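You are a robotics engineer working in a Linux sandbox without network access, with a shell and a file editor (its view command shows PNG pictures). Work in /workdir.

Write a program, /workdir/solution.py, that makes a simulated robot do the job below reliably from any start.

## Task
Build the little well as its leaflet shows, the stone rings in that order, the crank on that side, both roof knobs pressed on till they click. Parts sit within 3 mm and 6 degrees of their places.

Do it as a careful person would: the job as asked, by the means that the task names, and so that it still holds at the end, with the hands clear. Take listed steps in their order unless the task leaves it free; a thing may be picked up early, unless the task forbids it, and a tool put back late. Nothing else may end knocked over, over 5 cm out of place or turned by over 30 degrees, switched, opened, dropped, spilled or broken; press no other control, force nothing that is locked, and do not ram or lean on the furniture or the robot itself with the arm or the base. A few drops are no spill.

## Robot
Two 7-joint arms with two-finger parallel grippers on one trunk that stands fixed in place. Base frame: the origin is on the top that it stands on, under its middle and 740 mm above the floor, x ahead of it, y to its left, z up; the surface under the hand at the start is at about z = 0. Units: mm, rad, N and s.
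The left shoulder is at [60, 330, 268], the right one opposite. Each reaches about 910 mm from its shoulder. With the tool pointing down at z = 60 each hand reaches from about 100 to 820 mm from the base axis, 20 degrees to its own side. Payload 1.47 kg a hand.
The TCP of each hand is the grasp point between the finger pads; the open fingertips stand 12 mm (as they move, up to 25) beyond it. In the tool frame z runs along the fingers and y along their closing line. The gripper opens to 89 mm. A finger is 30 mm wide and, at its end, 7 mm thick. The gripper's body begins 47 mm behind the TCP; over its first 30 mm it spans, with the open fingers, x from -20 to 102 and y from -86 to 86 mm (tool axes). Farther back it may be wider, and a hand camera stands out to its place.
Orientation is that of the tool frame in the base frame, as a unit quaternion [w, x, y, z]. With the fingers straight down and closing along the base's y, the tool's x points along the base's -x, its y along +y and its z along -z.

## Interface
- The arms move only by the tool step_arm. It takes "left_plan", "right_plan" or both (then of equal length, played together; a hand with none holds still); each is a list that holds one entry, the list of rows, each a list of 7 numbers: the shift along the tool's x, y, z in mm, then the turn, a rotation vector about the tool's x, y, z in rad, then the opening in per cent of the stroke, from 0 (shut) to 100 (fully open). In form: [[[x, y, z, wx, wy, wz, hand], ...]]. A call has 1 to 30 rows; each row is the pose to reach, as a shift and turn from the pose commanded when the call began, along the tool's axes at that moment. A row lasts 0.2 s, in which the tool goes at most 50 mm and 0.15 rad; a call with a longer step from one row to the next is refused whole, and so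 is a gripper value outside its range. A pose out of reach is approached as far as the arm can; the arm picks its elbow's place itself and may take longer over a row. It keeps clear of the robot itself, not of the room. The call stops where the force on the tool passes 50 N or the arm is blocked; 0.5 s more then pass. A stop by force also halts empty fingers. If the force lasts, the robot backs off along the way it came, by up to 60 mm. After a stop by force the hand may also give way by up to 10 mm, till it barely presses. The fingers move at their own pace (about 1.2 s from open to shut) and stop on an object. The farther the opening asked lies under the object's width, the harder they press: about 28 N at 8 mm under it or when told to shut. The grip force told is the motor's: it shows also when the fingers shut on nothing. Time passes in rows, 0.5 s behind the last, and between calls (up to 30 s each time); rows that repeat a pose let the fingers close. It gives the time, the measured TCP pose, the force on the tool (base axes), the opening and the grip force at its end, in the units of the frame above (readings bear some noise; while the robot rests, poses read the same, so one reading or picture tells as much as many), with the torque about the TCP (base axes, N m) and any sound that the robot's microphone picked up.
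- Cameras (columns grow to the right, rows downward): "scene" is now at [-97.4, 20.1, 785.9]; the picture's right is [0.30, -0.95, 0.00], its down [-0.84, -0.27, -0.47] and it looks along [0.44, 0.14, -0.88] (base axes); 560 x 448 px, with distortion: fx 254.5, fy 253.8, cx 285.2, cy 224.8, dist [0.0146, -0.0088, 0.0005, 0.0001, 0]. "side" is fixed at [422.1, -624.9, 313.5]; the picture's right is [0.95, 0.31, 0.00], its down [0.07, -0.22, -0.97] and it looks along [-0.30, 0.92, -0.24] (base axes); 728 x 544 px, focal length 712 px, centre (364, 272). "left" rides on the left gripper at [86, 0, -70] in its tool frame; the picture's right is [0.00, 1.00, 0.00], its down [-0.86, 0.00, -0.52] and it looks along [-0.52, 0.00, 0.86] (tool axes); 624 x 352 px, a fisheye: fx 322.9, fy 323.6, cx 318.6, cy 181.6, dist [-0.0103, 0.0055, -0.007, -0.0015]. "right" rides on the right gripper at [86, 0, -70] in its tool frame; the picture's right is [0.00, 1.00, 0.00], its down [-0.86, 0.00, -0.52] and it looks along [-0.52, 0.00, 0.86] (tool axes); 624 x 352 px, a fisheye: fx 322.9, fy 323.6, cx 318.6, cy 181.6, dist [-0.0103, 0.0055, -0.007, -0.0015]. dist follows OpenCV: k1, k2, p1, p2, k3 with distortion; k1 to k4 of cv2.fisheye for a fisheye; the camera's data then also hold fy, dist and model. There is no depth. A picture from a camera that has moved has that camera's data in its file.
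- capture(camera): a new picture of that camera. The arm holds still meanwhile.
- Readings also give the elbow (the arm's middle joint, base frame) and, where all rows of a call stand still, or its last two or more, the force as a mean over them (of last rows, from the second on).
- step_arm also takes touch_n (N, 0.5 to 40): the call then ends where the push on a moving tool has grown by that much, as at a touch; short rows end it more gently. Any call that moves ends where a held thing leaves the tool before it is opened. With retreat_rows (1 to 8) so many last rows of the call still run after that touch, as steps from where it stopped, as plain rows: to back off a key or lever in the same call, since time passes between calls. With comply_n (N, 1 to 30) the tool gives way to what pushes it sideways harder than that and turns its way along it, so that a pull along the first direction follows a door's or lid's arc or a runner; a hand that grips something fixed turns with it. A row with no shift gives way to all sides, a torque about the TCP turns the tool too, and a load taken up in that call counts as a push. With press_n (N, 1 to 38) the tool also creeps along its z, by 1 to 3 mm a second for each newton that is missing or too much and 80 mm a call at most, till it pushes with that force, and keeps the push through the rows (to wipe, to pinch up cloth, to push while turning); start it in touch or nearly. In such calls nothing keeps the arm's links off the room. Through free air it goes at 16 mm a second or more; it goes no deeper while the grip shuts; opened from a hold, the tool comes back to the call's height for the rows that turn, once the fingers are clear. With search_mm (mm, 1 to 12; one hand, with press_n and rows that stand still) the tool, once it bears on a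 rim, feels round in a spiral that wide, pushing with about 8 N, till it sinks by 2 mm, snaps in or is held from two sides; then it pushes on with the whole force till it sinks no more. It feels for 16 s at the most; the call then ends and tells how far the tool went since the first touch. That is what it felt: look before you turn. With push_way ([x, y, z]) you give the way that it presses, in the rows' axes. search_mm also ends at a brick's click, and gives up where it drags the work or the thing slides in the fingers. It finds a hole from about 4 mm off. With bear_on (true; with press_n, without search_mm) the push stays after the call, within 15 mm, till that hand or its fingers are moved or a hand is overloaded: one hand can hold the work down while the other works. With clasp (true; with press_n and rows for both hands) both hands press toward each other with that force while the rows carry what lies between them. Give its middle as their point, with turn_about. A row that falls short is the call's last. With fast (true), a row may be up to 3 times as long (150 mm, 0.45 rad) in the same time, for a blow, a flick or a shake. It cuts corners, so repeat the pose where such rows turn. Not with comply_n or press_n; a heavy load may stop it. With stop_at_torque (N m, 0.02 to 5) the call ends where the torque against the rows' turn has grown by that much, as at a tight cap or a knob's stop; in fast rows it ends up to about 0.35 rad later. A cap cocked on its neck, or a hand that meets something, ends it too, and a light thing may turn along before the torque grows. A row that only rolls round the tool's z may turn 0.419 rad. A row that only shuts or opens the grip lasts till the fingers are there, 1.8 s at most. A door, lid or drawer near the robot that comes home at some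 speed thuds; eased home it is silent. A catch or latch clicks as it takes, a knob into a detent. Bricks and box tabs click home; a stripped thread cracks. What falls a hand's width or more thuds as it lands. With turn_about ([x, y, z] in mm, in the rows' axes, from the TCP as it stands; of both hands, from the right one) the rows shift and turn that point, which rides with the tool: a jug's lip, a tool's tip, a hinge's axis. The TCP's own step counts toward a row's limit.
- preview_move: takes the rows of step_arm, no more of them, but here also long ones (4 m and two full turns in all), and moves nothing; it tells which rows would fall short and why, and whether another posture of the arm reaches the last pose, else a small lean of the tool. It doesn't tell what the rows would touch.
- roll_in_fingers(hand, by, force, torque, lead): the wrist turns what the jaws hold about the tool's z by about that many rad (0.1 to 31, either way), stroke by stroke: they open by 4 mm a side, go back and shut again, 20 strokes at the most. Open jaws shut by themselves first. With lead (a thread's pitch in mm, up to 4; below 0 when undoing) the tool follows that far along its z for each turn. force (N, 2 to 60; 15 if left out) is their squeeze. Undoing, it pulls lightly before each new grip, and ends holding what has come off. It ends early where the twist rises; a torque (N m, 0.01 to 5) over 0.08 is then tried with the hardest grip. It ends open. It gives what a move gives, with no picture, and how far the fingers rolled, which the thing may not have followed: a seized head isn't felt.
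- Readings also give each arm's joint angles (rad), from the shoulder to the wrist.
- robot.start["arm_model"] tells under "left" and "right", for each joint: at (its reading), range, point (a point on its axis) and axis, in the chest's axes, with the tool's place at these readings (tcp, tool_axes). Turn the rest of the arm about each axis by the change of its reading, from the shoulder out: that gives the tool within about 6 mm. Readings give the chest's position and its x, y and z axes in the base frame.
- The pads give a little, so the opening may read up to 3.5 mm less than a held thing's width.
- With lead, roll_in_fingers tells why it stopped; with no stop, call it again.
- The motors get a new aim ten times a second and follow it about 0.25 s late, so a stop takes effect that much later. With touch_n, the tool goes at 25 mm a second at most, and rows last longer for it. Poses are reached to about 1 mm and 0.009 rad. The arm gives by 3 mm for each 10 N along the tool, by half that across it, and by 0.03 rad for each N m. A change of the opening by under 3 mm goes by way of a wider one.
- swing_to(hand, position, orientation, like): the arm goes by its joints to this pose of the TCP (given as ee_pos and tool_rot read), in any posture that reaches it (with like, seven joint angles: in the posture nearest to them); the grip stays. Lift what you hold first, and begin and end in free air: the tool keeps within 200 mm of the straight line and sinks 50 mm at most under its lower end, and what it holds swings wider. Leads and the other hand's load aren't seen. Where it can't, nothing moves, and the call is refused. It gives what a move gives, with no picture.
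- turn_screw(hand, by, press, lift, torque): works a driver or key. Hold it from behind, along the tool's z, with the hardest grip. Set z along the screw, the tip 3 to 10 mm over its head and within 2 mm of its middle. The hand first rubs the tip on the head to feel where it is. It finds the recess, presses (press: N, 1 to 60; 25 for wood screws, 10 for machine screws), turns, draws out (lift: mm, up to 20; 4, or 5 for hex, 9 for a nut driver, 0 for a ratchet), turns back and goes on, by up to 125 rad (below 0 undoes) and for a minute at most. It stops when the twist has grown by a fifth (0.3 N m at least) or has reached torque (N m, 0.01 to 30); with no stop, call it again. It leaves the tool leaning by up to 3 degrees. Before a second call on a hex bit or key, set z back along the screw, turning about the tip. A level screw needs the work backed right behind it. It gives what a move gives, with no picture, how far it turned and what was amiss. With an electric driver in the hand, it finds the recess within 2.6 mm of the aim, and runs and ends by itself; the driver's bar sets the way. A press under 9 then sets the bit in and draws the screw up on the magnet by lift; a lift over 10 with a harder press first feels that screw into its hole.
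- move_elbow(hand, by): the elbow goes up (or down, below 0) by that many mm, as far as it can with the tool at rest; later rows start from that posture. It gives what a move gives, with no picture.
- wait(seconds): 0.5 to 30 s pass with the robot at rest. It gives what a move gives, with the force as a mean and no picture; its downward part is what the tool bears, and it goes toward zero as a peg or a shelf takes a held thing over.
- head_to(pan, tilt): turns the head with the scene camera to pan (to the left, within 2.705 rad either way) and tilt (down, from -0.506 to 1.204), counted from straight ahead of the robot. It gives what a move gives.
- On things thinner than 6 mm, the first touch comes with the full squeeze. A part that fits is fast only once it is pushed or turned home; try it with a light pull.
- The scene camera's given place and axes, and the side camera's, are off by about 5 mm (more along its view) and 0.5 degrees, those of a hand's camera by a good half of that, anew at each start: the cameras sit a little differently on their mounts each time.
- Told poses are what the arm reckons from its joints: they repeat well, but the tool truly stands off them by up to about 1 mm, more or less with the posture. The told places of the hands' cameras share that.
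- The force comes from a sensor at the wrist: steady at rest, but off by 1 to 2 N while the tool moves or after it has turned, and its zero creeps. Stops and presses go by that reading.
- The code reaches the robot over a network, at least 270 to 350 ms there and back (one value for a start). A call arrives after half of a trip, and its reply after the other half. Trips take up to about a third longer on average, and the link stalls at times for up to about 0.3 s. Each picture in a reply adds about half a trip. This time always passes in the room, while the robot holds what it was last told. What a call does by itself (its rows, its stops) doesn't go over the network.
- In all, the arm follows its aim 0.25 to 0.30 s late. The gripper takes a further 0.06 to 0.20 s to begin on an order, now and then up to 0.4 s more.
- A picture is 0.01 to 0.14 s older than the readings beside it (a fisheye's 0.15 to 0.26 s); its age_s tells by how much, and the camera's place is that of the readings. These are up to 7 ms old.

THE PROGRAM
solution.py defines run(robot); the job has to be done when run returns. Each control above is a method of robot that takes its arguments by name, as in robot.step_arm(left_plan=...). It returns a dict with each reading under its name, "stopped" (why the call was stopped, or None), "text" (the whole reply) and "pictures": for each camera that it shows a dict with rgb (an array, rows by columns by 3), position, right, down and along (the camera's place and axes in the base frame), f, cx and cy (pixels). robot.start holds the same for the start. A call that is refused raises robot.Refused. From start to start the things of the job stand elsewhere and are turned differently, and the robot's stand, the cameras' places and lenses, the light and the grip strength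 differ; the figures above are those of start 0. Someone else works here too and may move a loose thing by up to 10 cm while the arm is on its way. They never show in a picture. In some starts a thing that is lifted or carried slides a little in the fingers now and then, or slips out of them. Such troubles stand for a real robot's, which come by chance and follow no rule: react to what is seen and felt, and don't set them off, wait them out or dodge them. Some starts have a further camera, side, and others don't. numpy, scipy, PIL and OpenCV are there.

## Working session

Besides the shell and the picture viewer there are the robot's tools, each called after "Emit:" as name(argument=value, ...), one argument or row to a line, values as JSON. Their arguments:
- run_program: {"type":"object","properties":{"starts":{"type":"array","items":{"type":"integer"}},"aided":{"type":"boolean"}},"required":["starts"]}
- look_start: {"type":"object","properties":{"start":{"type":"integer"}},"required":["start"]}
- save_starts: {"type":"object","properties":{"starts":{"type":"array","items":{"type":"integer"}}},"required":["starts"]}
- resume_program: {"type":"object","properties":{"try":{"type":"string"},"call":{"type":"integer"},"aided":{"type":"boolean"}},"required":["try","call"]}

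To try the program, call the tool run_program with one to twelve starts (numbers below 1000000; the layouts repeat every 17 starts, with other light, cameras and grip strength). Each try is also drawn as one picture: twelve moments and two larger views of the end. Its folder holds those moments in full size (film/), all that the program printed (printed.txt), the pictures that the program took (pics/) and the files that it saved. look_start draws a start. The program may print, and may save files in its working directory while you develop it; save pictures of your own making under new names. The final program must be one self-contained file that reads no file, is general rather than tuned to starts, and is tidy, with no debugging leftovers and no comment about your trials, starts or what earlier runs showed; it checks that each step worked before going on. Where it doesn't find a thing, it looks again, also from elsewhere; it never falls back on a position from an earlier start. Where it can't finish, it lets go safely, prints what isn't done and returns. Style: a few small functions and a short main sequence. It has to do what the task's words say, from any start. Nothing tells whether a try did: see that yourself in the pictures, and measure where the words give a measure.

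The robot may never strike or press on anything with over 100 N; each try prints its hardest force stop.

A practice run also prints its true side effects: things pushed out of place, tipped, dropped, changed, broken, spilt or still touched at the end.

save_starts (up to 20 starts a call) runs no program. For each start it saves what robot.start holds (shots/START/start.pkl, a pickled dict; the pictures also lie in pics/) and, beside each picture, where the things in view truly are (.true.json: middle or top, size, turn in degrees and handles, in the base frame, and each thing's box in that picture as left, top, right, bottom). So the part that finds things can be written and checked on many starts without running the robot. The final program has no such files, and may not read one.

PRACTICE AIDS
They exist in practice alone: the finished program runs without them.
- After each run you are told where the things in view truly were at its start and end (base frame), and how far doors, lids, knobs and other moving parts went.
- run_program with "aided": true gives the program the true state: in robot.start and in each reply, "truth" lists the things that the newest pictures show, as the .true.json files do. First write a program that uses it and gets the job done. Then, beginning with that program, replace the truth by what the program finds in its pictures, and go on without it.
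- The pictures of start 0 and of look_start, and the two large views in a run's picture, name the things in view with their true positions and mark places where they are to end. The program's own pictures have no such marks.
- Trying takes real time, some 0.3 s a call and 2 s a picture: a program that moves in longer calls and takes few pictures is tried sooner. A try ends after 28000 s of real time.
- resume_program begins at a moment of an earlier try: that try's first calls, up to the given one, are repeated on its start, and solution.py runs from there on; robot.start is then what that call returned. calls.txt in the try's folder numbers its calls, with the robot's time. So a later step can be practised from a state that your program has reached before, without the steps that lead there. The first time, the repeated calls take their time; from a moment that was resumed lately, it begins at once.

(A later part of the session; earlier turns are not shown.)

```bash
cd /workdir; wc -l src/*.py; cat src/00_head.py src/10_geometry.py src/20_parts.py
```

```text
   17 src/00_head.py
  170 src/10_geometry.py
  130 src/20_parts.py
  281 src/30_sight.py
  340 src/40_arm.py
  256 src/50_room.py
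   66 src/55_leaflet.py
  236 src/60_pick.py
  231 src/70_put.py
   87 src/80_job.py
 1814 total
"""Builds the little well that its leaflet shows.

The hand camera is calibrated on the well's base, the leaflet is read, and each part is found by
fitting its shape to the edges in the pictures. A part is looked at again before it is gripped, in
the fingers and in its place. Lengths are in mm, angles in degrees (joints in rad), poses are 4 x 4.
"""
import itertools
import re
from collections import namedtuple
from contextlib import contextmanager

import cv2
import numpy as np
from numpy.linalg import inv, norm
from scipy.optimize import least_squares
from scipy.sparse.csgraph import dijkstra
from scipy.spatial.transform import Rotation
# ---------------------------------------------------------------- poses and solids

def shift(x=0.0, y=0.0, z=0.0):
    pose = np.eye(4)
    pose[:3, 3] = x, y, z
    return pose


def turn(x=0.0, y=0.0, z=0.0):
    """The pose turned by a rotation vector in degrees."""
    pose = np.eye(4)
    pose[:3, :3] = cv2.Rodrigues(np.radians([x, y, z], dtype=float))[0]
    return pose


def twist(six):
    return shift(*six[:3]) @ turn(*six[3:])


def untwist(pose):
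    return np.r_[pose[:3, 3], Rotation.from_matrix(pose[:3, :3]).as_rotvec(degrees=True)]


def spins(period):
    return np.array([turn(z=yaw) for yaw in range(0, 360, period or 15)])


def moved(pose, points):
    return np.asarray(points, float) @ pose[:3, :3].T + pose[:3, 3]


def spot(pose):
    return pose[:3, 3]


def heading(pose):
    return np.degrees(np.arctan2(pose[1, 0], pose[0, 0]))


def tilt(pose):
    return np.degrees(np.arccos(np.clip(pose[..., 2, 2], -1, 1)))


def is_upright(pose):
    return tilt(pose) < 45


def unit(vectors):
    return vectors / (norm(vectors, axis=-1, keepdims=True) + 1e-9)


def grid(*axes):
    return np.stack(np.meshgrid(*axes, indexing="ij"), -1)


def dots(x, y, z):
    return grid(x, y, z).reshape(-1, 3).astype(float)


Solid = namedtuple("Solid", "kind pose half")  # a flat one is only an outline, as of a hole


def box(x, y, z, pose=np.eye(4)):
    """A block given by its ranges along x, y and z."""
    ends = np.array([x, y, z], float)
    return Solid("box", pose @ shift(*ends.mean(1)), np.ptp(ends, axis=1) / 2)


def rod(radius, z, pose=np.eye(4)):
    return Solid("rod", pose @ shift(z=np.mean(z)), np.array([radius, radius, np.ptp(z) / 2]))


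def ball(radius, middle):
    return Solid("ball", shift(*middle), np.full(3, float(radius)))


def square(half, z, pose=np.eye(4)):
    return box((-half, half), (-half, half), z, pose)


def placed(pose, solids):
    return [solid._replace(pose=pose @ solid.pose) for solid in solids]


def local(solid, points):
    return (points - solid.pose[:3, 3]) @ solid.pose[:3, :3]


def distance(solids, points):
    """How far each point is from the nearest solid; below zero inside."""
    nearest = np.full(points.shape[:-1], 1e4)
    for solid in solids:
        p = np.abs(local(solid, points))
        if solid.kind == "ball":
            over = norm(p, axis=-1, keepdims=True) - solid.half[0]
        elif solid.kind == "rod":
            over = np.stack([norm(p[..., :2], axis=-1), p[..., 2]], -1) - solid.half[1:]
        else:
            over = p - solid.half
        nearest = np.minimum(nearest, norm(np.maximum(over, 0), axis=-1) + np.minimum(over.max(-1), 0))
    return nearest


def hidden(solids, points, eye, swell=-0.25):
    """Which points the solids hide from the eye."""
    result = np.zeros(len(points), bool)
    for solid in solids:
        if solid.half[2] == 0:
            continue
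        p, half = local(solid, points), solid.half + swell
        d = local(solid, eye) - p + 1e-9
        ends = np.stack([(-half - p) / d, (half - p) / d])
        first, last = np.maximum(ends.min(0).max(1), 0), np.minimum(ends.max(0).min(1), 1)
        if solid.kind != "box":
            n = 2 if solid.kind == "rod" else 3
            a, b = (d[:, :n] ** 2).sum(1), (p * d)[:, :n].sum(1)
            root = np.sqrt(np.maximum(b * b - a * ((p[:, :n] ** 2).sum(1) - half[0] ** 2), 0))
            first, last = np.maximum(first, (-b - root) / a), np.minimum(last, (-b + root) / a)
        result |= first < last
    return result


def curves(solid, eye, step):
    """The edges and contours of a solid as seen from the eye: runs of points in its own frame."""
    def line(a, b):
        return np.linspace(a, b, int(norm(np.subtract(a, b)) / step) + 3)

    def circle(middle, u, v):
        t = np.linspace(0, 2 * np.pi, int(2 * np.pi * norm(u) / step) + 9)[:, None]
        return middle + np.cos(t) * u + np.sin(t) * v

    r, _, h = solid.half
    if solid.kind == "ball":
        u = unit(np.cross(eye, [0.6, 0.8, 0.001]))
        return [circle(0, r * u, r * unit(np.cross(eye, u)))]
    levels = {h, -h}
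    if solid.kind == "box":
        corners = list(itertools.product((r, -r), (solid.half[1], -solid.half[1]), levels))
        return [line(a, b) for a, b in itertools.combinations(corners, 2) if np.not_equal(a, b).sum() == 1]
    runs = [circle([0, 0, z], np.array([r, 0, 0]), np.array([0, r, 0])) for z in levels]
    if h and norm(eye[:2]) > r:
        for t in np.arctan2(eye[1], eye[0]) + np.array([1, -1]) * np.arccos(r / norm(eye[:2])):
            runs.append(line([r * np.cos(t), r * np.sin(t), -h], [r * np.cos(t), r * np.sin(t), h]))
    return runs


def outline(solids, eye, step):
    """Points along all edges and contours, with the way each runs."""
    runs = [moved(solid.pose, run) for solid in solids for run in curves(solid, local(solid, eye), step)]
    return (np.concatenate([(run[1:] + run[:-1]) / 2 for run in runs]),
            unit(np.concatenate([run[1:] - run[:-1] for run in runs])))


def skin(solids, step):
    """Points spread over the solids' edges and round their sides."""
    return np.vstack([outline(solids, eye, step)[0] for eye in 1e4 * np.eye(3)[1:]])


def dropped(shape, pose, solids):
    """The pose in which a shape comes to rest straight below, on the table or on low solids."""
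    points, middle = skin(placed(pose, shape), 6), spot(pose @ shape[0].pose)
    levels = np.arange(72)[:, None]
    ground = (levels * (distance(solids, points * (1, 1, 0) + levels[..., None] * (0, 0, 1)) < 1.2)).max(0)
    if not ground.any() and points[:, 2].min() > -1:
        return pose
    slopes = dots(*2 * [np.linspace(-0.7, 0.7, 71)], [0])
    rises = (ground - points[:, 2] - slopes @ (points - middle).T).max(1)
    best = np.argmin(rises + norm(slopes, axis=1))
    about_y, about_x, _ = np.degrees(np.arcsin(slopes[best]))
    return shift(*middle + (0, 0, rises[best])) @ turn(about_x, -about_y) @ shift(*-middle) @ pose
# ---------------------------------------------------------------- the kit and the robot as solids

# A paint is a tint and its spread; a tint is log brightness, red over green and green over blue against the table.
PAINTS = {"wood": ((-0.5, 0.19, 0.1), (0.5, 0.07, 0.12)), "pine": ((-0.38, 0.18, 0.19), (0.5, 0.07, 0.12)),
          "brass": ((-0.46, 0.2, 0.44), (0.5, 0.07, 0.17)), "tin": ((-0.85, -0.02, -0.12), (0.4, 0.05, 0.08)),
          "green": ((-0.58, -0.07, 0.03), (0.3, 0.04, 0.06)), "slate": ((-0.85, 0.01, -0.13), (0.3, 0.05, 0.07)),
          "grey": ((-0.35, 0, -0.03), (0.35, 0.04, 0.04)), "cream": ((-0.28, 0.04, 0.05), (0.35, 0.04, 0.04)),
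          "red": ((-0.47, 0.23, -0.02), (0.5, 0.07, 0.07)), "print": ((-0.66, -0.02, -0.05), (0.3, 0.06, 0.08)),
          "lit tin": ((-0.2, -0.04, -0.065), (0.35, 0.025, 0.035))}

# The probes are points that show the paint; after a turn by the period about z the part looks the same.
# If it can fall over, it then lies in one of these poses. If it is tipped up, a roll about x brings it down again.
Kind = namedtuple("Kind", "shape paint probes period pinch lying rolls", defaults=[None, (), ()])
# The fingers close on this width, along y turned by one of the yaws and of the rolls, at one of the points
# (the first is the one to build with); their tips reach so deep past that point.
Pinch = namedtuple("Pinch", "width points depth yaws rolls", defaults=[(0,), (0,)])
ANY_YAW = range(0, 180, 15)


def ring(paint, radius):
    probes = np.array([spot(turn(z=angle) @ shift(22.7, 0, 12)) for angle in range(0, 360, 30)])
    return Kind([rod(radius, (0.8, 12)), rod(19.3, (12, 12))], paint, probes, 0, Pinch(2 * radius, [(0, 0, 6)], 4, ANY_YAW))


def windlass(roll):
    shape = [rod(7.9, (-44, 44), ALONG_X), rod(2.9, (-59, 68.4), ALONG_X), rod(8.6, (-12.8, 12.8), ALONG_X),
             box((65, 67.6), (0, 20.2), (-2, 2)), rod(2.6, (67.6, 82.3), shift(y=18) @ ALONG_X)]
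    return Kind(placed(shift(z=8) @ turn(x=roll), shape), "wood", dots((-40, -30, -20, 20, 30, 40), [0], [8]), 360,
                Pinch(16, dots((0, 28, -28), [0], [8]), 6, rolls=(0, 15, -15, 30, -30)))


def on_edge(kind, thickness, roll):
    """A flat part as it stands on its narrow side."""
    height = 2 * kind.shape[0].half[1]
    pose = shift(0, thickness / 2, height / 2) @ turn(x=90)
    probes = moved(pose, kind.probes) * (1, 0, 1)
    pinch = Pinch(thickness, np.multiply(kind.pinch.points, (1, 0, 0)) + (0, 0, height - 3), 3)
    return Kind(placed(pose, kind.shape) + placed(turn(z=180) @ pose, kind.shape[1:]), kind.paint,
                probes[probes[:, 2] > height - 16], 180, pinch, rolls=(roll, -roll))


def on_back(roof):
    """The roof as it lies on its ridge and one eave, with the other side standing up."""
    pose = shift(z=31) @ turn(x=-134.7)
    pinch = Pinch(2, dots((0, 25, -25), [29], [53]), 4, rolls=(-9,))
    return Kind(placed(pose, roof.shape), roof.paint, moved(pose, roof.probes), 360, pinch, rolls=(73,))


ALONG_X = turn(y=90)
SHAFT, SEAT = shift(0, 8.2, 14), shift(-44.9, -32.2, 14)
SOCKETS = [shift(-52, 20, 14), shift(52, 20, 14)]
NESTS = [shift(-30, 0, 5), shift(30, 0, 5)]
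SHEET = shift(z=6) @ turn(x=60)
KINDS = {
    "base": Kind([box((-77.9, 77.9), (-55.7, 55.7), (0, 12.5)), rod(18.3, (0, 46), SHAFT), rod(15.2, (46, 46), SHAFT),
                  rod(14.3, (0, 5.6), SEAT), rod(11.3, (5.6, 5.6), SEAT),
                  *(square(10.3, (0, 18.1), socket) for socket in SOCKETS),
                  *(square(6.4, (18.1, 18.1), socket) for socket in SOCKETS)],
                 "green", dots((-70, -20, 25, 70), (-48, -10, 48), [12]), 360),
    "leaflet": Kind([box((-210, 210), (0, 300), (-2, 0), SHEET), box((78.5, 169.5), (11, 77.5), (0, 0), SHEET),
                     *(box((-201, 201), (7.5, top), (0, 0), SHEET) for top in (94.5, 182, 269.5)),
                     *(box(u, (95, 269), (0, 0), SHEET) for u in ((-101, 0), (0, 101)))],
                    "print", moved(SHEET, dots((85, 110, 135, 160), (18, 40), [0])), 360),
    "block": Kind([box((-50, 50), (-18, 18), (0, 5)), *(square(17, (0, 18), nest) for nest in NESTS)],
                  "pine", dots((-42, -18, 18, 42), (-12, 12), [23]), 180),
    "grey ring": ring("grey", 26.7),
    "cream ring": ring("cream", 26.7),
    "red ring": ring("red", 28.7),
    "pail": Kind([rod(9.9, (0.5, 22.2)), rod(8.35, (22.2, 22.2)),
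                  *(rod(0.65, (-3.5, 3.5), shift(z=22.5) @ turn(y=angle) @ shift(z=9.25) @ ALONG_X) for angle in (-66, -22, 22, 66))],
                 "tin", dots((-3, 3), (-4.5, 4.5), [22]), 180,
                 Pinch(20, [(0, 0, 16)], 6, (0, 45, -45))),
    "post": Kind([square(5.9, (0, 111.7)), rod(2.95, (111.7, 156.5)), box((-4, 4), (-18.4, -6), (74.5, 78.5)),
                  *(box((-4, 4), y, (78.5, 87.2)) for y in ((-18.4, -15.4), (-7.9, -6)))],
                 "wood", dots([0], [0], range(30, 110, 10)), 360,
                 Pinch(12, dots([0], [0], (102, 58, 30)), 10, (0, 90)), [shift(z=6) @ ALONG_X @ turn(z=-90)]),
    "windlass": windlass(-17),
    "beam": Kind([box((-64, 64), (-8, 8), (0, 10)), *(rod(4.15, (10, 10), shift(x)) for x in (-52, 52))],
                 "wood", dots((-60, -40, -20, 0, 20, 40, 60), [0], [10]), 180, Pinch(16, dots((0, 28, -28, 54, -54), [0], [5]), 3)),
    "roof": Kind([box((-70, 70), (-7, 7), (9, 37)), *(rod(4.15, (37, 37), shift(x)) for x in (-52, 52)),
                  *(box((-70, 70), (0, 42), (-2, 0), turn(z=way) @ shift(0, 7, 27) @ turn(x=-35.5)) for way in (0, 180))],
                 "slate", dots((-60, -20, 20, 60), (-28, 28), [12]), 180, Pinch(14, dots((0, 25, -25), [0], [33]), 4.5)),
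    "knob": Kind([rod(7.2, (7.8, 11.1)), rod(6.7, (0.5, 7.8)), ball(6.8, (0, 0, 11.1)), rod(3.6, (0.5, 0.5))],
                 "brass", dots((-2, 2), (-2, 2), [9]), 0, Pinch(15, [(0, 0, 10.4)], 7.4, ANY_YAW),
                 [shift(z=6.7) @ turn(y=86), shift(z=11.4) @ turn(y=116)]),
}
TUMBLED = {"windlass": [windlass(roll) for roll in (197, 50, 90, 130, 270)],
           "beam": [on_edge(KINDS["beam"], 10, 42)], "roof": [on_back(KINDS["roof"])],
           "pail": [KINDS["pail"]._replace(paint="lit tin", probes=dots((-3, 3), (-4, 4), (6, 16)), pinch=Pinch(20, [(0, 0, 16)], 6, ANY_YAW),
                                           lying=[shift(z=9.6) @ ALONG_X @ turn(z=roll) for roll in (90, 30, 150)])],
           **{name: [on_edge(kind, 12, 25)] for name, kind in KINDS.items() if "ring" in name}}
BRACKET_PROBES = np.vstack([dots((-2.5, 0, 2.5), (-10, -13.5), [77]), dots((-2.5, 2.5), [-17], (78, 82, 85.5))])
TABLE = [box((-500, 1500), (-1500, 1500), (-50, 0))]

# The arm stretched upward, from its foot with y outward: link, the ends of a capsule and its radius.
LINKS = [(1, (0, 0, 170), (0, 10, 267), 50), (2, (0, -70, 267), (0, -70, 365), 52),
         (2, (0, 0, 365), (0, 0, 440), 48), (3, (0, 0, 440), (40, -10, 560), 52),
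         (4, (52, 75, 560), (-15, 75, 660), 48), (4, (-25, 0, 660), (-25, 0, 740), 45),
         (5, (-25, 0, 800), (-25, -55, 903), 40), (6, (-25, 10, 903), (-101, 0, 903), 44),
         (6, (-101, 0, 940), (-101, 0, 1010), 43)]
HEAD_POLE = [rod(47, (0, 80)), box((-95, 70), (-27, 27), (80, 104)),
             rod(20, (0, 800), pose=shift(-2, 0, 104) @ turn(y=-14.3))]
# The robot refuses to bring these spheres, which ride on the tool, nearer to the arm's column.
GUARD = np.array([(-5, 49, -6, 41), (-5, -49, -6, 41), (0, 75, -54, 32), (0, -75, -54, 32), (-41, 0, -87, 38), (110, 0, -113, 41)])
DOWN = turn(y=180)
FULLY_OPEN = 88.8


def fingertip(opening):
    """How far the fingertips stand beyond the TCP."""
    return np.sqrt(55 ** 2 - (opening / 2 - 8.9) ** 2) - 30


def fingers(opening):
    tip, gap = fingertip(opening), opening / 2
    return [solid for side in (np.eye(4), turn(z=180)) for solid in placed(side, [
        box((-15, 15), (gap, gap + 7), (tip - 9, tip)), box((-15, 15), (gap, gap + 13), (-70, tip - 8)),
        box((-15, 15), (gap, gap + 45), (-80, tip - 45))])]


def hand_spheres(opening):
    """The gripper with its camera as rows of x, y, z and radius in the tool frame."""
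    tip, gap = fingertip(opening), opening / 2
    finger = [(x, gap + 3.5, tip - 3.5, 3.5) for x in (-11, -4, 4, 11)]
    finger += [(x, gap + y, tip, 0) for x in (-15, 15) for y in (0, 7)]
    finger += [(x, gap + 6.5, tip - back, 6.5) for x in (-9, 0, 9) for back in (14, 24, 34, 44)]
    finger += [(x, gap + 20, tip - 55, 10) for x in (-6, 6)]
    finger += [(x, 42 + 0.41 * opening, -45 - 0.29 * opening, 11) for x in (-5, 5)]
    finger += [(0, 30, -74, 26), (0, 28, -105, 32), (0, 8, -74, 26), (-47, 8, -92, 18), (88, 4, -80, 21)]
    return np.vstack([finger, np.multiply(finger, (1, -1, 1, 1)), [(60, 0, -104, 10), (0, 0, -135, 43)]])
```

```bash
cd /workdir; cat src/30_sight.py src/40_arm.py
```

```text
# ---------------------------------------------------------------- pictures and fitting shapes to them

def camera_pose(picture):
    return np.vstack([np.column_stack([picture[key] for key in ("right", "down", "along", "position")]), (0, 0, 0, 1)])


class View:
    """A picture from an arm's fisheye camera, with the tool's pose and what the arm itself hides."""

    def __init__(self, picture, arm):
        self.told = camera_pose(picture)
        self.focus = np.array([picture["f"], picture["fy"]])
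        self.middle = np.array([picture["cx"], picture["cy"]])
        self.bend = np.r_[1, picture["dist"]][::-1]
        self.arm, self.tool = arm, arm.pose
        self.screens = placed(arm.pose, fingers(arm.opening)) + arm.solids(range(1, 4))
        self.rgb = cv2.GaussianBlur(picture["rgb"].astype(np.float32), (0, 0), 0.7)
        level = cv2.GaussianBlur(self.rgb, (0, 0), 4) + 0.15 * np.median(self.rgb)
        self.slopes = [cv2.Sobel(self.rgb, -1, dx, 1 - dx, scale=1 / 8) / level for dx in (1, 0)]
        self.noise = float(np.median(norm(self.slopes[0], axis=-1)))
        tint = np.log(self.rgb + 1) @ np.float32([[1 / 3, 1, 0], [1 / 3, -1, 1], [1 / 3, 0, -1]])
        self.tint = tint - np.median(tint[tint[..., 0] > np.percentile(tint[..., 0], 30)], 0)

    @property
    def camera(self):
        return self.told @ self.arm.mount_error

    def project(self, points, camera=None):
        """The pixels of points; those outside the lens's field get one far outside the picture."""
        p = moved(inv(self.camera if camera is None else camera), points)
        off = norm(p[..., :2], axis=-1) + 1e-9
        angle = np.arctan2(off, p[..., 2])
        r = np.where(angle < 1.03, angle * np.polyval(self.bend, angle ** 2), 9)
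        return p[..., :2] * (r / off)[..., None] * self.focus + self.middle

    def frames(self, pixels, rim=3):
        return ((pixels > rim) & (pixels < np.array(self.rgb.shape[1::-1]) - 1 - rim)).all(-1)

    def sees(self, points, screens=()):
        flat = points.reshape(-1, 3)
        clear = ~hidden([*self.screens, *screens], flat, spot(self.camera), 1.0)
        return (self.frames(self.project(flat)) & clear).reshape(points.shape[:-1])

    def tints(self, points):
        return sample(self.tint, self.project(points)[None])[0]


def sample(image, pixels):
    pixels = pixels.astype(np.float32)
    return cv2.remap(image, pixels[..., 0], pixels[..., 1], cv2.INTER_LINEAR, borderMode=cv2.BORDER_REPLICATE)


class Edges:
    """The visible edges of solids in one view, and the picture's edges across each of them."""
    STEP = 0.5

    def __init__(self, solids, view, screens):
        self.view, eye = view, spot(view.camera)
        points, ways = outline(solids, eye, max(1.0, norm(eye - spot(solids[0].pose)) / 120))
        seen = view.sees(points, screens) & ~hidden(solids, points, eye) & (points[:, 2] > 1.5)
        self.share = seen.sum() / max(1, (~hidden(solids, points, eye) & (points[:, 2] > 1.5)).sum())
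        self.points, self.pixels = points[seen], view.project(points[seen])
        self.along = unit(view.project(self.points + 0.2 * ways[seen]) - self.pixels)
        self.across = self.along @ [[0, 1], [-1, 0]]

    def offsets(self, motion=np.eye(4), camera=None):
        """How many pixels each edge moves across itself with this motion of the solids."""
        return ((self.view.project(moved(motion, self.points), camera) - self.pixels) * self.across).sum(1)

    def peaks(self, span):
        """Offsets across the edges, and the strength (0 to 1) of each picture edge that runs alike."""
        steps = np.arange(-np.ceil(span) - 1, np.ceil(span) + 1.1, self.STEP)
        line = self.pixels[:, None] + steps[:, None] * self.across[:, None]
        slope = np.stack([sum(sample(part, line + k * self.along[:, None]) for k in (-1.2, 0, 1.2)) / 3
                          for part in self.view.slopes], -1)
        across = norm((slope * self.across[:, None, None]).sum(-1), axis=-1)
        along = norm((slope * self.along[:, None, None]).sum(-1), axis=-1)
        before, at, after = across[:, :-2], across[:, 1:-1], across[:, 2:]
        clean = np.maximum(at - along[:, 1:-1] - self.view.noise, 0)
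        strength = (at > before) & (at >= after)
        exact = steps[1:-1] + self.STEP / 2 * (before - after) / np.minimum(before - 2 * at + after, -1e-9)
        return exact, strength * clean / (clean + self.view.noise + 0.012)

    def nearest(self, span):
        """The offset of the picture edge that belongs to each edge, and how sure that is."""
        offsets, strength = self.peaks(span)
        merit = strength * np.exp(-(offsets / span) ** 2)
        best = np.arange(len(merit)), merit.argmax(1)
        return np.clip(offsets[best], -2 * span, 2 * span), merit[best]


Fit = namedtuple("Fit", "pose score seen kind", defaults=[None])
NOTHING = Fit(None, 0.0, 0.0)


def fit(shape, pose, views, reach, screens=(), axes=None, search=True):
    """Moves a shape onto the pictures' edges, by up to reach: three shifts and turns along the axes."""
    reach = np.array(reach, float)
    free = np.flatnonzero(reach)
    pivot = shift(*spot(pose)) if axes is None else axes
    total = np.zeros(6)

    def motion(six):
        return pivot @ twist(six) @ inv(pivot)

    def look():
        every = [Edges(placed(motion(total) @ pose, shape), view, screens) for view in views]
        every = [edges for edges in every if len(edges.points) > 5]
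        back = inv(motion(total))
        return every, [np.stack([edges.offsets(motion(total + 0.1 * np.eye(6)[k]) @ back) * 10 for k in free], 1)
                       for edges in every]

    dice = np.random.default_rng(0)
    for share in (1, 0.3) if search else ():
        every, rates = look()
        if not every:
            return Fit(pose, 0.0, 0.0)
        trials = dice.uniform(-1, 1, (2000, len(free))) * reach[free] * share
        merit = 0
        for edges, rate in zip(every, rates):
            offsets = trials @ rate.T
            strength = edges.peaks(min(np.abs(offsets).max(), 40))[1]
            blur = max(0.7, 0.2 * offsets.std()) / Edges.STEP
            strength = cv2.GaussianBlur(strength, (2 * int(3 * blur) + 1, 1), blur) * 2.5 * blur
            columns = np.rint(offsets / Edges.STEP + strength.shape[1] // 2).astype(int)
            merit += np.minimum(strength, 1)[np.arange(len(rate)), columns.clip(0, strength.shape[1] - 1)].sum(1)
        total[free] += trials[np.argmax(merit)]
    for span in (2.5, 1.8, 1.2, 1.2):
        every, rates = look()
        if not every:
            return Fit(pose, 0.0, 0.0)
        offsets, merit = np.hstack([edges.nearest(span) for edges in every])
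        rate, prior = np.vstack(rates), 6 / reach[free] ** 2
        total[free] += np.linalg.solve((rate.T * merit) @ rate + np.diag(prior),
                                       rate.T @ (merit * offsets) - prior * total[free])
    return Fit(motion(total) @ pose, float(merit.mean()), float(sum(edges.share for edges in every)))


def calibrate(arm, shape, pose, views):
    """Works out how the arm's camera truly sits from views of a shape on the table; gives the shape's pose."""
    spread = np.array([5, 5, 5, 0.3, 0.3, 0.3, 50, 50, 0.2, 0.4, 0.4, 10])
    for reach in (12, 2):
        seen = [fit(shape, pose, [view], (reach, reach, reach, 1, 1, 3)).pose for view in views]
        every = [Edges(placed(at, shape), view, ()) for at, view in zip(seen, views)]
        level = shift(*spot(pose)[:2]) @ turn(z=heading(pose))

        def misses(x):
            return np.hstack([edges.offsets(level @ twist(x[6:]) @ inv(at), edges.view.told @ twist(x[:6]))
                              * 12 / np.sqrt(len(edges.points)) for at, edges in zip(seen, every)] + [x / spread])

        found = least_squares(misses, np.zeros(12)).x
        arm.mount_error, pose = twist(found[:6]), level @ twist(found[6:])
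    return pose


def likeness(paint, tints):
    middle, spread = PAINTS[paint]
    return np.exp(-(((tints - middle) / spread) ** 2).sum(-1) / 2)


def paint_match(kind, pose, views, screens):
    """How well the pictures show the kind's paint where the part would be, from 0 to 1."""
    probes = moved(pose, kind.probes)
    tints = np.vstack([view.tints(probes)[view.sees(probes, screens)] for view in views])
    return likeness(kind.paint, tints).sum() / (len(tints) + 0.5)


class Plan:
    """A piece of the table seen from above, put together from views for any height."""
    CELL = 2

    def __init__(self, views, middle, half, screens):
        self.views, self.screens, self.layers = views, screens, {}
        self.cells = grid(*(np.arange(m - h, m + h, self.CELL) for m, h in zip(middle, half)), [0])[:, :, 0]

    def layer(self, height):
        """For each view what it sees and its tints; and the edges of all, as vectors of twice their angle."""
        if height not in self.layers:
            points, seen, tints, edges = self.cells + (0, 0, height), [], [], 0
            for view in self.views:
                coarse = np.float32(view.sees(points[::3, ::3], self.screens))
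                seen.append(cv2.resize(cv2.erode(coarse, None), points.shape[1::-1]))
                pixels = view.project(points)
                tints.append(sample(view.tint, pixels))
                across, down = (sample(slope, pixels) for slope in view.slopes)
                u, v = (np.gradient(pixels, axis=axis).astype(np.float32) for axis in (0, 1))
                slope = across * (u[..., :1] + 1j * v[..., :1]) + down * (u[..., 1:] + 1j * v[..., 1:])
                strength = np.maximum(np.sqrt((across ** 2 + down ** 2).sum(-1)) - view.noise, 0)
                way = (slope ** 2).sum(-1)
                edges += seen[-1] * way / (abs(way) + 1e-9) * strength / (strength + view.noise + 0.012)
            shares = np.array(seen) / (sum(seen) + 0.3)
            edges = np.stack([edges.real, edges.imag], -1) / (sum(seen) + 0.3)[..., None]
            self.layers[height] = shares, np.array(tints), cv2.GaussianBlur(edges, (0, 0), 0.7).view(np.complex64)[..., 0]
        return self.layers[height]

    def read(self, maps, points, spots):
        """The values of maps (one for each point) at the points, when these are set down at each spot."""
        cells = spots[:, None] + np.rint(points[:, :2] / self.CELL).astype(int)
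        cells = cells.clip(0, np.array(self.cells.shape[:2]) - 1)
        return np.stack([one[cells[:, k, 0], cells[:, k, 1]] for k, one in enumerate(maps)], 1)

    def guesses(self, kind, rest, yaws, count=6):
        """Poses in which a part that rests like this may lie, the likeliest first."""
        solids, probes, above = placed(rest, kind.shape), moved(rest, kind.probes), np.array([0, 0, 1e4])
        points, ways = outline(solids, above, 1)
        keep = np.flatnonzero(~hidden(solids, points, above) & (abs(ways[:, 2]) < 0.9) & (points[:, 2] < 70))
        keep = keep[::len(keep) // 80 + 1]
        points, ways = points[keep], unit(ways[keep, :2]) @ (1, 1j)
        edges = [self.layer(5 * round(z / 5))[2] for z in points[:, 2]]
        shares, tints, _ = self.layer(5 * round(probes[:, 2].mean() / 5))
        paint = (shares * likeness(kind.paint, tints)).sum(0)
        painted, found = np.argwhere(paint > 0.25), []
        for yaw in yaws:
            turned = moved(turn(z=yaw), probes)
            spots = painted - np.rint(turned[len(turned) // 2, :2] / self.CELL).astype(int)
            match = self.read([paint] * len(probes), turned, spots).mean(1)
            spots, match = spots[match > 0.25], match[match > 0.25]
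            wanted = -(ways * np.exp(1j * np.radians(yaw))) ** 2
            merit = (self.read(edges, moved(turn(z=yaw), points), spots) * wanted.conj()).real.mean(1) * np.sqrt(match)
            found += [(merit[k], *(self.cells[0, 0, :2] + spots[k] * self.CELL), yaw) for k in np.argsort(-merit)[:400]]
        poses = []
        for _, x, y, yaw in sorted(found, reverse=True):
            pose = shift(x, y) @ turn(z=yaw) @ rest
            if all(np.abs(moved(pose, kind.probes) - moved(other, kind.probes)).max() > 12 for other in poses):
                poses.append(pose)
                if len(poses) == count:
                    break
        return poses


def settle(kind, pose, views, screens, reach=4, sway=0):
    """Fits a part to the views; the score also counts its paint, and is nil where little of it is seen.

    A part that doesn't simply rest on the table may also rise, sink and tilt by the sway."""
    probes = moved(pose, kind.probes)
    middle = probes.mean(0)
    sway *= not any(np.allclose(pose[2], rest[2], atol=0.02) for rest in (np.eye(4), *kind.lying))
    spin = np.clip(100 / (1 + norm((probes - middle)[:, :2], axis=1).max()), 4, 20) * bool(kind.period or tilt(pose) > 3)
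    found = fit(kind.shape, pose, views, (reach, reach, sway, 2 * sway, 2 * sway, spin), screens, shift(*middle))
    paint = paint_match(kind, found.pose, views, screens)
    return found._replace(score=found.score * np.sqrt(paint) * min(1, found.seen / 0.6), kind=kind)


def bracket_signs(pose, view, screens):
    """How much speaks for a post's bracket in this pose; below zero where it should show and doesn't."""
    shape = placed(pose, KINDS["post"].shape)
    edges, probes = Edges(shape[2:], view, [*shape[:2], *screens]), moved(pose, BRACKET_PROBES)
    paint = (likeness("brass", view.tints(probes)) - 0.2) * view.sees(probes, [*shape[:2], *screens])
    return paint.mean() + ((edges.nearest(1.5)[1].mean() - 0.25) * edges.share if len(edges.points) > 5 else 0)


def bail_signs(pose, view, screens):
    """The same for a pail's bail: a thin line, which can't be told where the rim is behind it."""
    arc = np.array([spot(shift(z=22.5) @ turn(y=angle) @ shift(z=9.25)) for angle in range(-72, 73, 4)])
    eye, pixels = spot(inv(pose) @ view.camera), view.project(moved(pose, arc))
    across = unit(np.gradient(pixels, axis=0)) @ [[0, 1], [-1, 0]] * view.focus / norm(eye)
    light = sample(view.tint[..., 0], pixels + np.add.outer((0, 1.4, -1.4), (-0.4, 0, 0.4)).reshape(9, 1, 1) * across)
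    over = light[:3] - light[3:].reshape(2, 3, -1)
    line = np.maximum(over.min(0), -over.max(0)).max(0).clip(0)
    behind = arc + (eye - arc) * (22.2 - arc[:, 2:]) / (eye[2] - arc[:, 2:])
    counts = np.clip(abs(norm(behind[:, :2], axis=1) - 9.1) - 1, 0, 1) * view.sees(moved(pose, arc), screens)
    return ((line / (line + 0.1) - 0.3) * counts).mean()


def faced(name, pose, views, screens):
    """Turns a post or a standing pail about its axis to where the views show its bracket or bail."""
    if name == "post":
        signs, yaws = bracket_signs, (0, 90, 180, 270)
    elif name == "pail" and is_upright(pose):
        signs, yaws = bail_signs, range(-90, 90, 2)
    else:
        return pose
    return max((pose @ turn(z=yaw) for yaw in yaws), key=lambda turned: sum(signs(turned, view, screens) for view in views))


def table_edge(view, beyond):
    """The strength and y of the longest step from light to dark that runs along x, beyond a given y."""
< truncated lines 278-360 >
...points = np.unique(np.rint(outline(placed(held, part.kind.shape), spot(self.mount), 16)[0] / 3), axis=0) * 3
            self.load, part.pose = np.column_stack([points, np.full(len(points), 2)]), None

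    def over(self, tools, rise):
        """The poses raised by so much. Close to its column the arm can rise only if it goes outward too."""
        outward, poses = (tools[..., :3, 3] - self.foot) * (1, 1, 0), np.array(tools)
        slope = np.maximum(122 - norm(outward, axis=-1, keepdims=True), 0) / 70
        poses[..., :3, 3] += rise * (slope * unit(outward) + (0, 0, 1))
        return poses

    def leftmost(self):
        """The greatest y that the arm takes up."""
        return max((self.body(self.joints)[:, 1] + self.spheres[:, 4]).max(),
                   (moved(self.pose, self.hand[:, :3])[:, 1] + self.hand[:, 3]).max())

    def links(self, joints):
        """How each link has moved at these joint angles (of any number of postures)."""
        turns = Rotation.from_rotvec((joints[..., None] * self.axes).reshape(-1, 3)).as_matrix()
        steps = np.tile(np.eye(4), (*joints.shape, 1, 1))
        steps[..., :3, :3] = turns.reshape(*joints.shape, 3, 3)
        steps[..., :3, 3] = self.pivots - (steps[..., :3, :3] @ self.pivots[..., None])[..., 0]
        links = [np.broadcast_to(np.eye(4), (*joints.shape[:-1], 4, 4))]
        for k in range(7):
            links.append(links[-1] @ steps[..., k, :, :])
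        return np.stack(links, -3)

    def tools(self, joints):
        return self.links(joints)[..., 7, :, :] @ self.flange

    def rates(self, joints):
        """The tool's pose in each posture, and how it shifts (in units of 300 mm) and turns with each joint."""
        links = self.links(joints)
        tools = links[:, 7] @ self.flange
        axes = (links[:, :7, :3, :3] @ self.axes[..., None])[..., 0]
        pivots = (links[:, :7, :3, :3] @ self.pivots[..., None])[..., 0] + links[:, :7, :3, 3]
        return tools, np.concatenate([np.cross(axes, tools[:, None, :3, 3] - pivots) / 300, axes], -1)

    def agility(self, joints):
        """Is near zero where joints line up; there a short move would swing the elbow far about."""
        rates = self.rates(joints)[1]
        return np.sqrt(abs(np.linalg.eigvalsh(rates.swapaxes(1, 2) @ rates)[:, 0]))

    def converge(self, joints, poses, rounds=14):
        """The nearest postures that reach the poses, and by how much they miss."""
        for _ in range(rounds):
            tools, rates = self.rates(joints)
            turns = Rotation.from_matrix(poses[:, :3, :3] @ tools[:, :3, :3].swapaxes(1, 2)).as_rotvec()
            miss = np.concatenate([(poses - tools)[:, :3, 3] / 300, turns], -1)
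            step = (rates @ np.linalg.solve(rates.swapaxes(1, 2) @ rates + 1e-3 * np.eye(6), miss[..., None]))[..., 0]
            joints = joints + step / np.maximum(1, 2 * np.abs(step).max(1, keepdims=True))
        return joints, 300 * norm(miss, axis=1)

    def body(self, joints):
        """The middles of the links' spheres."""
        links = self.links(joints)[..., self.spheres[:, 0].astype(int), :, :]
        return (links[..., :3, :3] @ self.spheres[:, 1:4, None])[..., 0] + links[..., :3, 3]

    def solids(self, links):
        """The column and these links, as they stand."""
        return self.column + [ball(radius, middle) for middle, (link, *_, radius) in zip(self.body(self.joints), self.spheres)
                              if link in links]

    def wrist_room(self, joints, solids):
        wrist = self.spheres[:, 0] > 4
        return (distance(solids, self.body(joints)[:, wrist]) - self.spheres[wrist, 4]).min(1)

    def link_room(self, joints):
        """How far the arm keeps from the room and, with the hand, from itself."""
        link, radius, body = self.spheres[:, 0], self.spheres[:, 4], self.body(joints)
        room = (distance(self.room.fixed(), body[:, link > 1]) - radius[link > 1]).min(1)
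        wrist = self.wrist_room(joints, self.room.tall())
        hand = hand_spheres(self.grip)
        hand, tools = hand[hand[:, 3] > 10], self.tools(joints)
        guard = self.hand_room(tools, GUARD, [rod(52, (0, 300), shift(*self.foot))])
        outer = np.concatenate([body[:, link > 4], hand[:, :3] @ tools[:, :3, :3].swapaxes(1, 2) + tools[:, None, :3, 3]], 1)
        sizes = np.r_[radius[link > 4], hand[:, 3]]
        apart = norm(outer[:, :, None] - body[:, None, link < 4], axis=-1) - sizes[:, None] - radius[link < 4]
        return np.min([room, wrist, guard, apart.min((1, 2)), (distance(self.column, outer) - sizes).min(1)], 0)

    @staticmethod
    def hand_room(tools, spheres, solids):
        """How far spheres that ride on the tool keep from the solids at each of its poses."""
        points = spheres[:, :3] @ tools[:, :3, :3].swapaxes(1, 2) + tools[:, None, :3, 3]
        return (distance(solids, points) - spheres[:, 3]).min(1)

    def spare(self, joints):
        return np.minimum(joints - self.limits[:, 0], self.limits[:, 1] - joints)

    def postures(self, poses):
        """A good posture for each pose, and its cost: infinite where there is none."""
        poses, swivels = np.array(poses), np.array([-2, -1.4, -0.9, -0.5, -0.2, 0, 0.2, 0.5, 0.9, 1.4, 2])
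        wrists = poses[:, :3, 3] - 200 * poses[:, :3, 2] - self.foot
        reach = np.clip(norm(wrists[:, :2], axis=1) / 700, 0.3, 0.9)[:, None]
        seeds = np.zeros((len(poses), len(swivels), 7))
        seeds[..., 0], seeds[..., 2] = np.arctan2(wrists[:, 1], wrists[:, 0])[:, None] - swivels, swivels
        seeds[..., 1], seeds[..., 3], seeds[..., 5] = 2.2 * reach - 1.4, 3.6 - 2.4 * reach, 1.2
        seeds[..., ::2] *= self.axes[::2, 2]
        seeds, goals = seeds.reshape(-1, 7), np.repeat(poses, len(swivels), 0)
        twisted = self.tools(seeds)[:, :3, :3].swapaxes(1, 2) @ goals[:, :3, :3]
        seeds[:, 6] = self.axes[6, 2] * np.arctan2(twisted[:, 1, 0] - twisted[:, 0, 1], twisted[:, 0, 0] + twisted[:, 1, 1])
        joints, miss = self.converge(seeds, goals)
        joints[:, ::2] = wrap(joints[:, ::2])
        spare, room, agility = self.spare(joints), self.link_room(joints), self.agility(joints)
        cost = (np.abs(joints - self.joints) @ [2, 2, 2, 2, 1, 1, 0.6] + 2 * joints[:, 4] ** 2 + joints[:, 2] ** 2
                + 150 * (np.maximum(0.35 - spare, 0) ** 2).sum(1) + (np.maximum(55 - room, 0) / 9) ** 2
                + 1000 * np.maximum(0.25 - agility, 0) ** 2)
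        cost[(miss > 1) | (spare.min(1) < 0.04) | (room < 12) | (agility < 0.1) | (joints[:, 3] < 0.55)] = np.inf
        best = np.arange(len(poses)) * len(swivels) + cost.reshape(len(poses), -1).argmin(1)
        return joints[best], cost[best]

    def follow(self, joints, poses, margin=10):
        """Whether the arm can go from each of the postures along its column of poses."""
        can = True
        for row in np.reshape(poses, (-1, len(joints), 4, 4)):
            joints, miss = self.converge(joints, row, 4)
            can &= (miss < 2) & (self.spare(joints).min(1) > 0.01) & (self.link_room(joints) > margin) & (self.agility(joints) > 0.08)
        return can

    def swing_is_clear(self, a, b):
        """Whether the joints can go straight from a to b; an end that is tight itself allows as much."""
        joints = np.linspace(a, b, int(np.abs(b - a).max() / 0.03) + 3)
        tools, solids = self.tools(joints), self.room.solids()
        rooms = {24: self.link_room(joints), 14: self.hand_room(tools, self.hand, solids + self.column)}
        ramp = np.minimum(np.arange(len(joints)), 12)
        return all((room >= np.minimum(np.minimum(room[0] + ramp, room[-1] + ramp[::-1]) - 1.5, margin)).all()
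                   for margin, room in rooms.items())

    def route(self, goal):
        """Postures that lead to the goal posture without touching anything, or None."""
        start, ends = self.joints, self.tools(np.array([self.joints, goal]))
        if self.swing_is_clear(start, goal):
            return [goal]
        between = self.tools((start + goal) / 2)
        rises = (25, 60, 110, 170, 240)
        offers = [shift(dx, dy, dz) @ pose for dz in rises for pose in (*ends, between)
                  for dx, dy in ((0, 0), (60, -50), (-40, -70))]
        offers += [shift(*(self.foot + (300, dy, dz))) @ turn(z=yaw) @ DOWN
                   for dy in (-150, 0) for dz in (260, 380) for yaw in (90, 180, 270)]
        joints, cost = self.postures(offers)
        joints = joints[np.isfinite(cost)]
        solids = self.room.solids() + self.column
        joints = joints[self.hand_room(self.tools(joints), self.hand, solids) > 12]
        nodes = [start, *joints, goal]
        places = self.tools(np.array(nodes))[:, :3, 3]
        lengths = norm(np.array(nodes)[:, None] - nodes, axis=-1) + norm(places[:, None] - places, axis=-1) / 150 + 0.5
        clear, last = set(), len(nodes) - 1
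        for _ in range(400):
            onward, chain = dijkstra(lengths, indices=last, return_predecessors=True)[1], [0]
            if onward[0] < 0:
                break
            while chain[-1] != last:
                chain.append(onward[chain[-1]])
            legs = list(zip(chain, chain[1:]))
            for a, b in legs[-1:] + legs[:-1]:
                if (a, b) not in clear and not self.swing_is_clear(nodes[a], nodes[b]):
                    lengths[a, b] = lengths[b, a] = np.inf
                    break
                clear.add((a, b))
            else:
                return [nodes[k] for k in chain[1:]]
        return None

    def call(self, control, aim, **arguments):
        """Runs a control that leads to the aim, and returns why it was stopped, if it was."""
        try:
            self.reply = getattr(self.robot, control)(**arguments)
        except self.robot.Refused as refusal:
            raise Refusal(f"the robot refused a move: {refusal}") from None
        miss = untwist(inv(aim) @ self.pose)
        self.aim = aim if norm(miss[:3]) < 1.5 and norm(miss[3:]) < 1 and not self.reply["stopped"] else self.pose
        for sound in re.findall(r"snap|click|pop", " ".join(re.findall(r"heard:.*", self.reply["text"]))):
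            self.clicked = sound != "pop"
        if self.part and self.opening < self.part.kind.pinch.width - 6:
            name = self.part.name
            self.carry(None, None)
            raise Trouble(f"the {name} slipped out of the fingers")
        return self.reply["stopped"]

    def swing(self, start, goal):
        """Goes by the joints. Close to its own column the arm refuses that, so such stretches are gone in rows."""
        pose = self.tools(goal)
        quaternion = np.roll(Rotation.from_matrix(pose[:3, :3]).as_quat(), 1)
        try:
            stop = self.call("swing_to", pose, hand=self.name, position=spot(pose).tolist(),
                             orientation=quaternion.tolist(), like=goal.tolist())
        except Refusal as refusal:
            log('refused', str(refusal), goal, spot(pose), self.link_room(np.array([start, goal])))
            if np.abs(goal - start).max() > 0.25:
                self.swing(start, (start + goal) / 2)
                return self.swing((start + goal) / 2, goal)
            stop = self.step(self.tools(np.linspace(start, goal, 9)[1:]))
            log('rows', self.joints - goal)
        if stop or np.abs(self.joints - goal).max() > 0.8:
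            raise Trouble(f"a swing went astray: {stop}")

    def travel(self, poses, costs=0, then=None):
        """Swings to the best of the poses that can be reached and returns its index, or None if there is none.

        then gives for each pose one that the tool must be able to go on to in a straight line."""
        poses = np.array(poses)
        costs, ends = costs + np.zeros(len(poses)), poses if then is None else then
        clear = np.flatnonzero(self.hand_room(poses, self.hand, self.room.solids() + self.column) > 3)
        offers = []
        for these in ([poses] if then is None else [poses, then]) if len(clear) else ():
            joints, cost = self.postures(these[clear])
            offers += zip(cost + costs[clear] + 3 * (these is then), clear, self.converge(joints, poses[clear])[0])
        offers = sorted((offer for offer in offers if offer[0] < np.inf), key=lambda offer: offer[0])
        usable = ((k, joints) for _, k, joints in offers if self.follow(joints[None], [poses[k], *straight(poses[k], ends[k], 20)]))
        for k, joints in itertools.islice(usable, 4):
            route = self.route(joints)
            if route:
                for start, goal in zip([self.joints, *route], route):
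                    self.swing(start, goal)
                return k
        return None

    def step(self, poses, **options):
        sixes = [untwist(inv(self.aim) @ pose) for pose in poses]
        rows = [[*six[:3].tolist(), *np.radians(six[3:]).tolist(), 100 * min(self.grip / FULLY_OPEN, 1)] for six in sixes]
        stop = self.call("step_arm", poses[-1], **{f"{self.name}_plan": [rows]}, **options)
        if not stop and "press_n" not in options and norm(spot(self.pose) - spot(poses[-1])) > 5:
            raise Trouble("a move fell short")
        return stop

    def move(self, pose, stride=25):
        """Goes straight to a near pose."""
        stop = self.step(straight(self.aim, pose, stride))
        if stop:
            raise Trouble(f"a move was stopped: {stop}")

    def feel(self, pose, stride, force):
        """Goes straight to a near pose unless it meets this force; tells whether it did."""
        return bool(self.step(straight(self.aim, pose, stride), touch_n=force))

    def can_move(self, pose):
        """Whether the straight way to a near pose is clear."""
        poses = straight(self.aim, pose, 15)
        return (self.hand_room(np.array(poses), self.hand, self.room.solids() + self.column).min() > 5
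                and self.follow(self.joints[None], poses, 22)[0])

        self.grip = opening
        return self.step([self.aim])

    def look(self):
        return View(self.robot.capture(camera=self.name)["pictures"][self.name], self)

    def view_poses(self, target, ways, distances):
        """Tool poses whose camera looks at the target along one of the ways, in any roll."""
        poses = []
        for way, far, roll in itertools.product(ways, distances, range(0, 360, 30)):
            camera = shift(*(target - far * way))
            camera[:3, :3] = Rotation.align_vectors([way], [[0, 0, 1]])[0].as_matrix()
            poses.append(camera @ turn(z=roll) @ inv(self.mount))
        return np.array(poses)


def straight(a, b, stride):
    """Up to 30 poses from a (left out) to b, about a stride and at most 7 degrees apart."""
    six = untwist(inv(a) @ b)
    count = min(int(max(norm(six[:3]) / stride, norm(six[3:]) / 7)) + 1, 30)
    return [a @ twist(six * k / count) for k in range(1, count + 1)]
```

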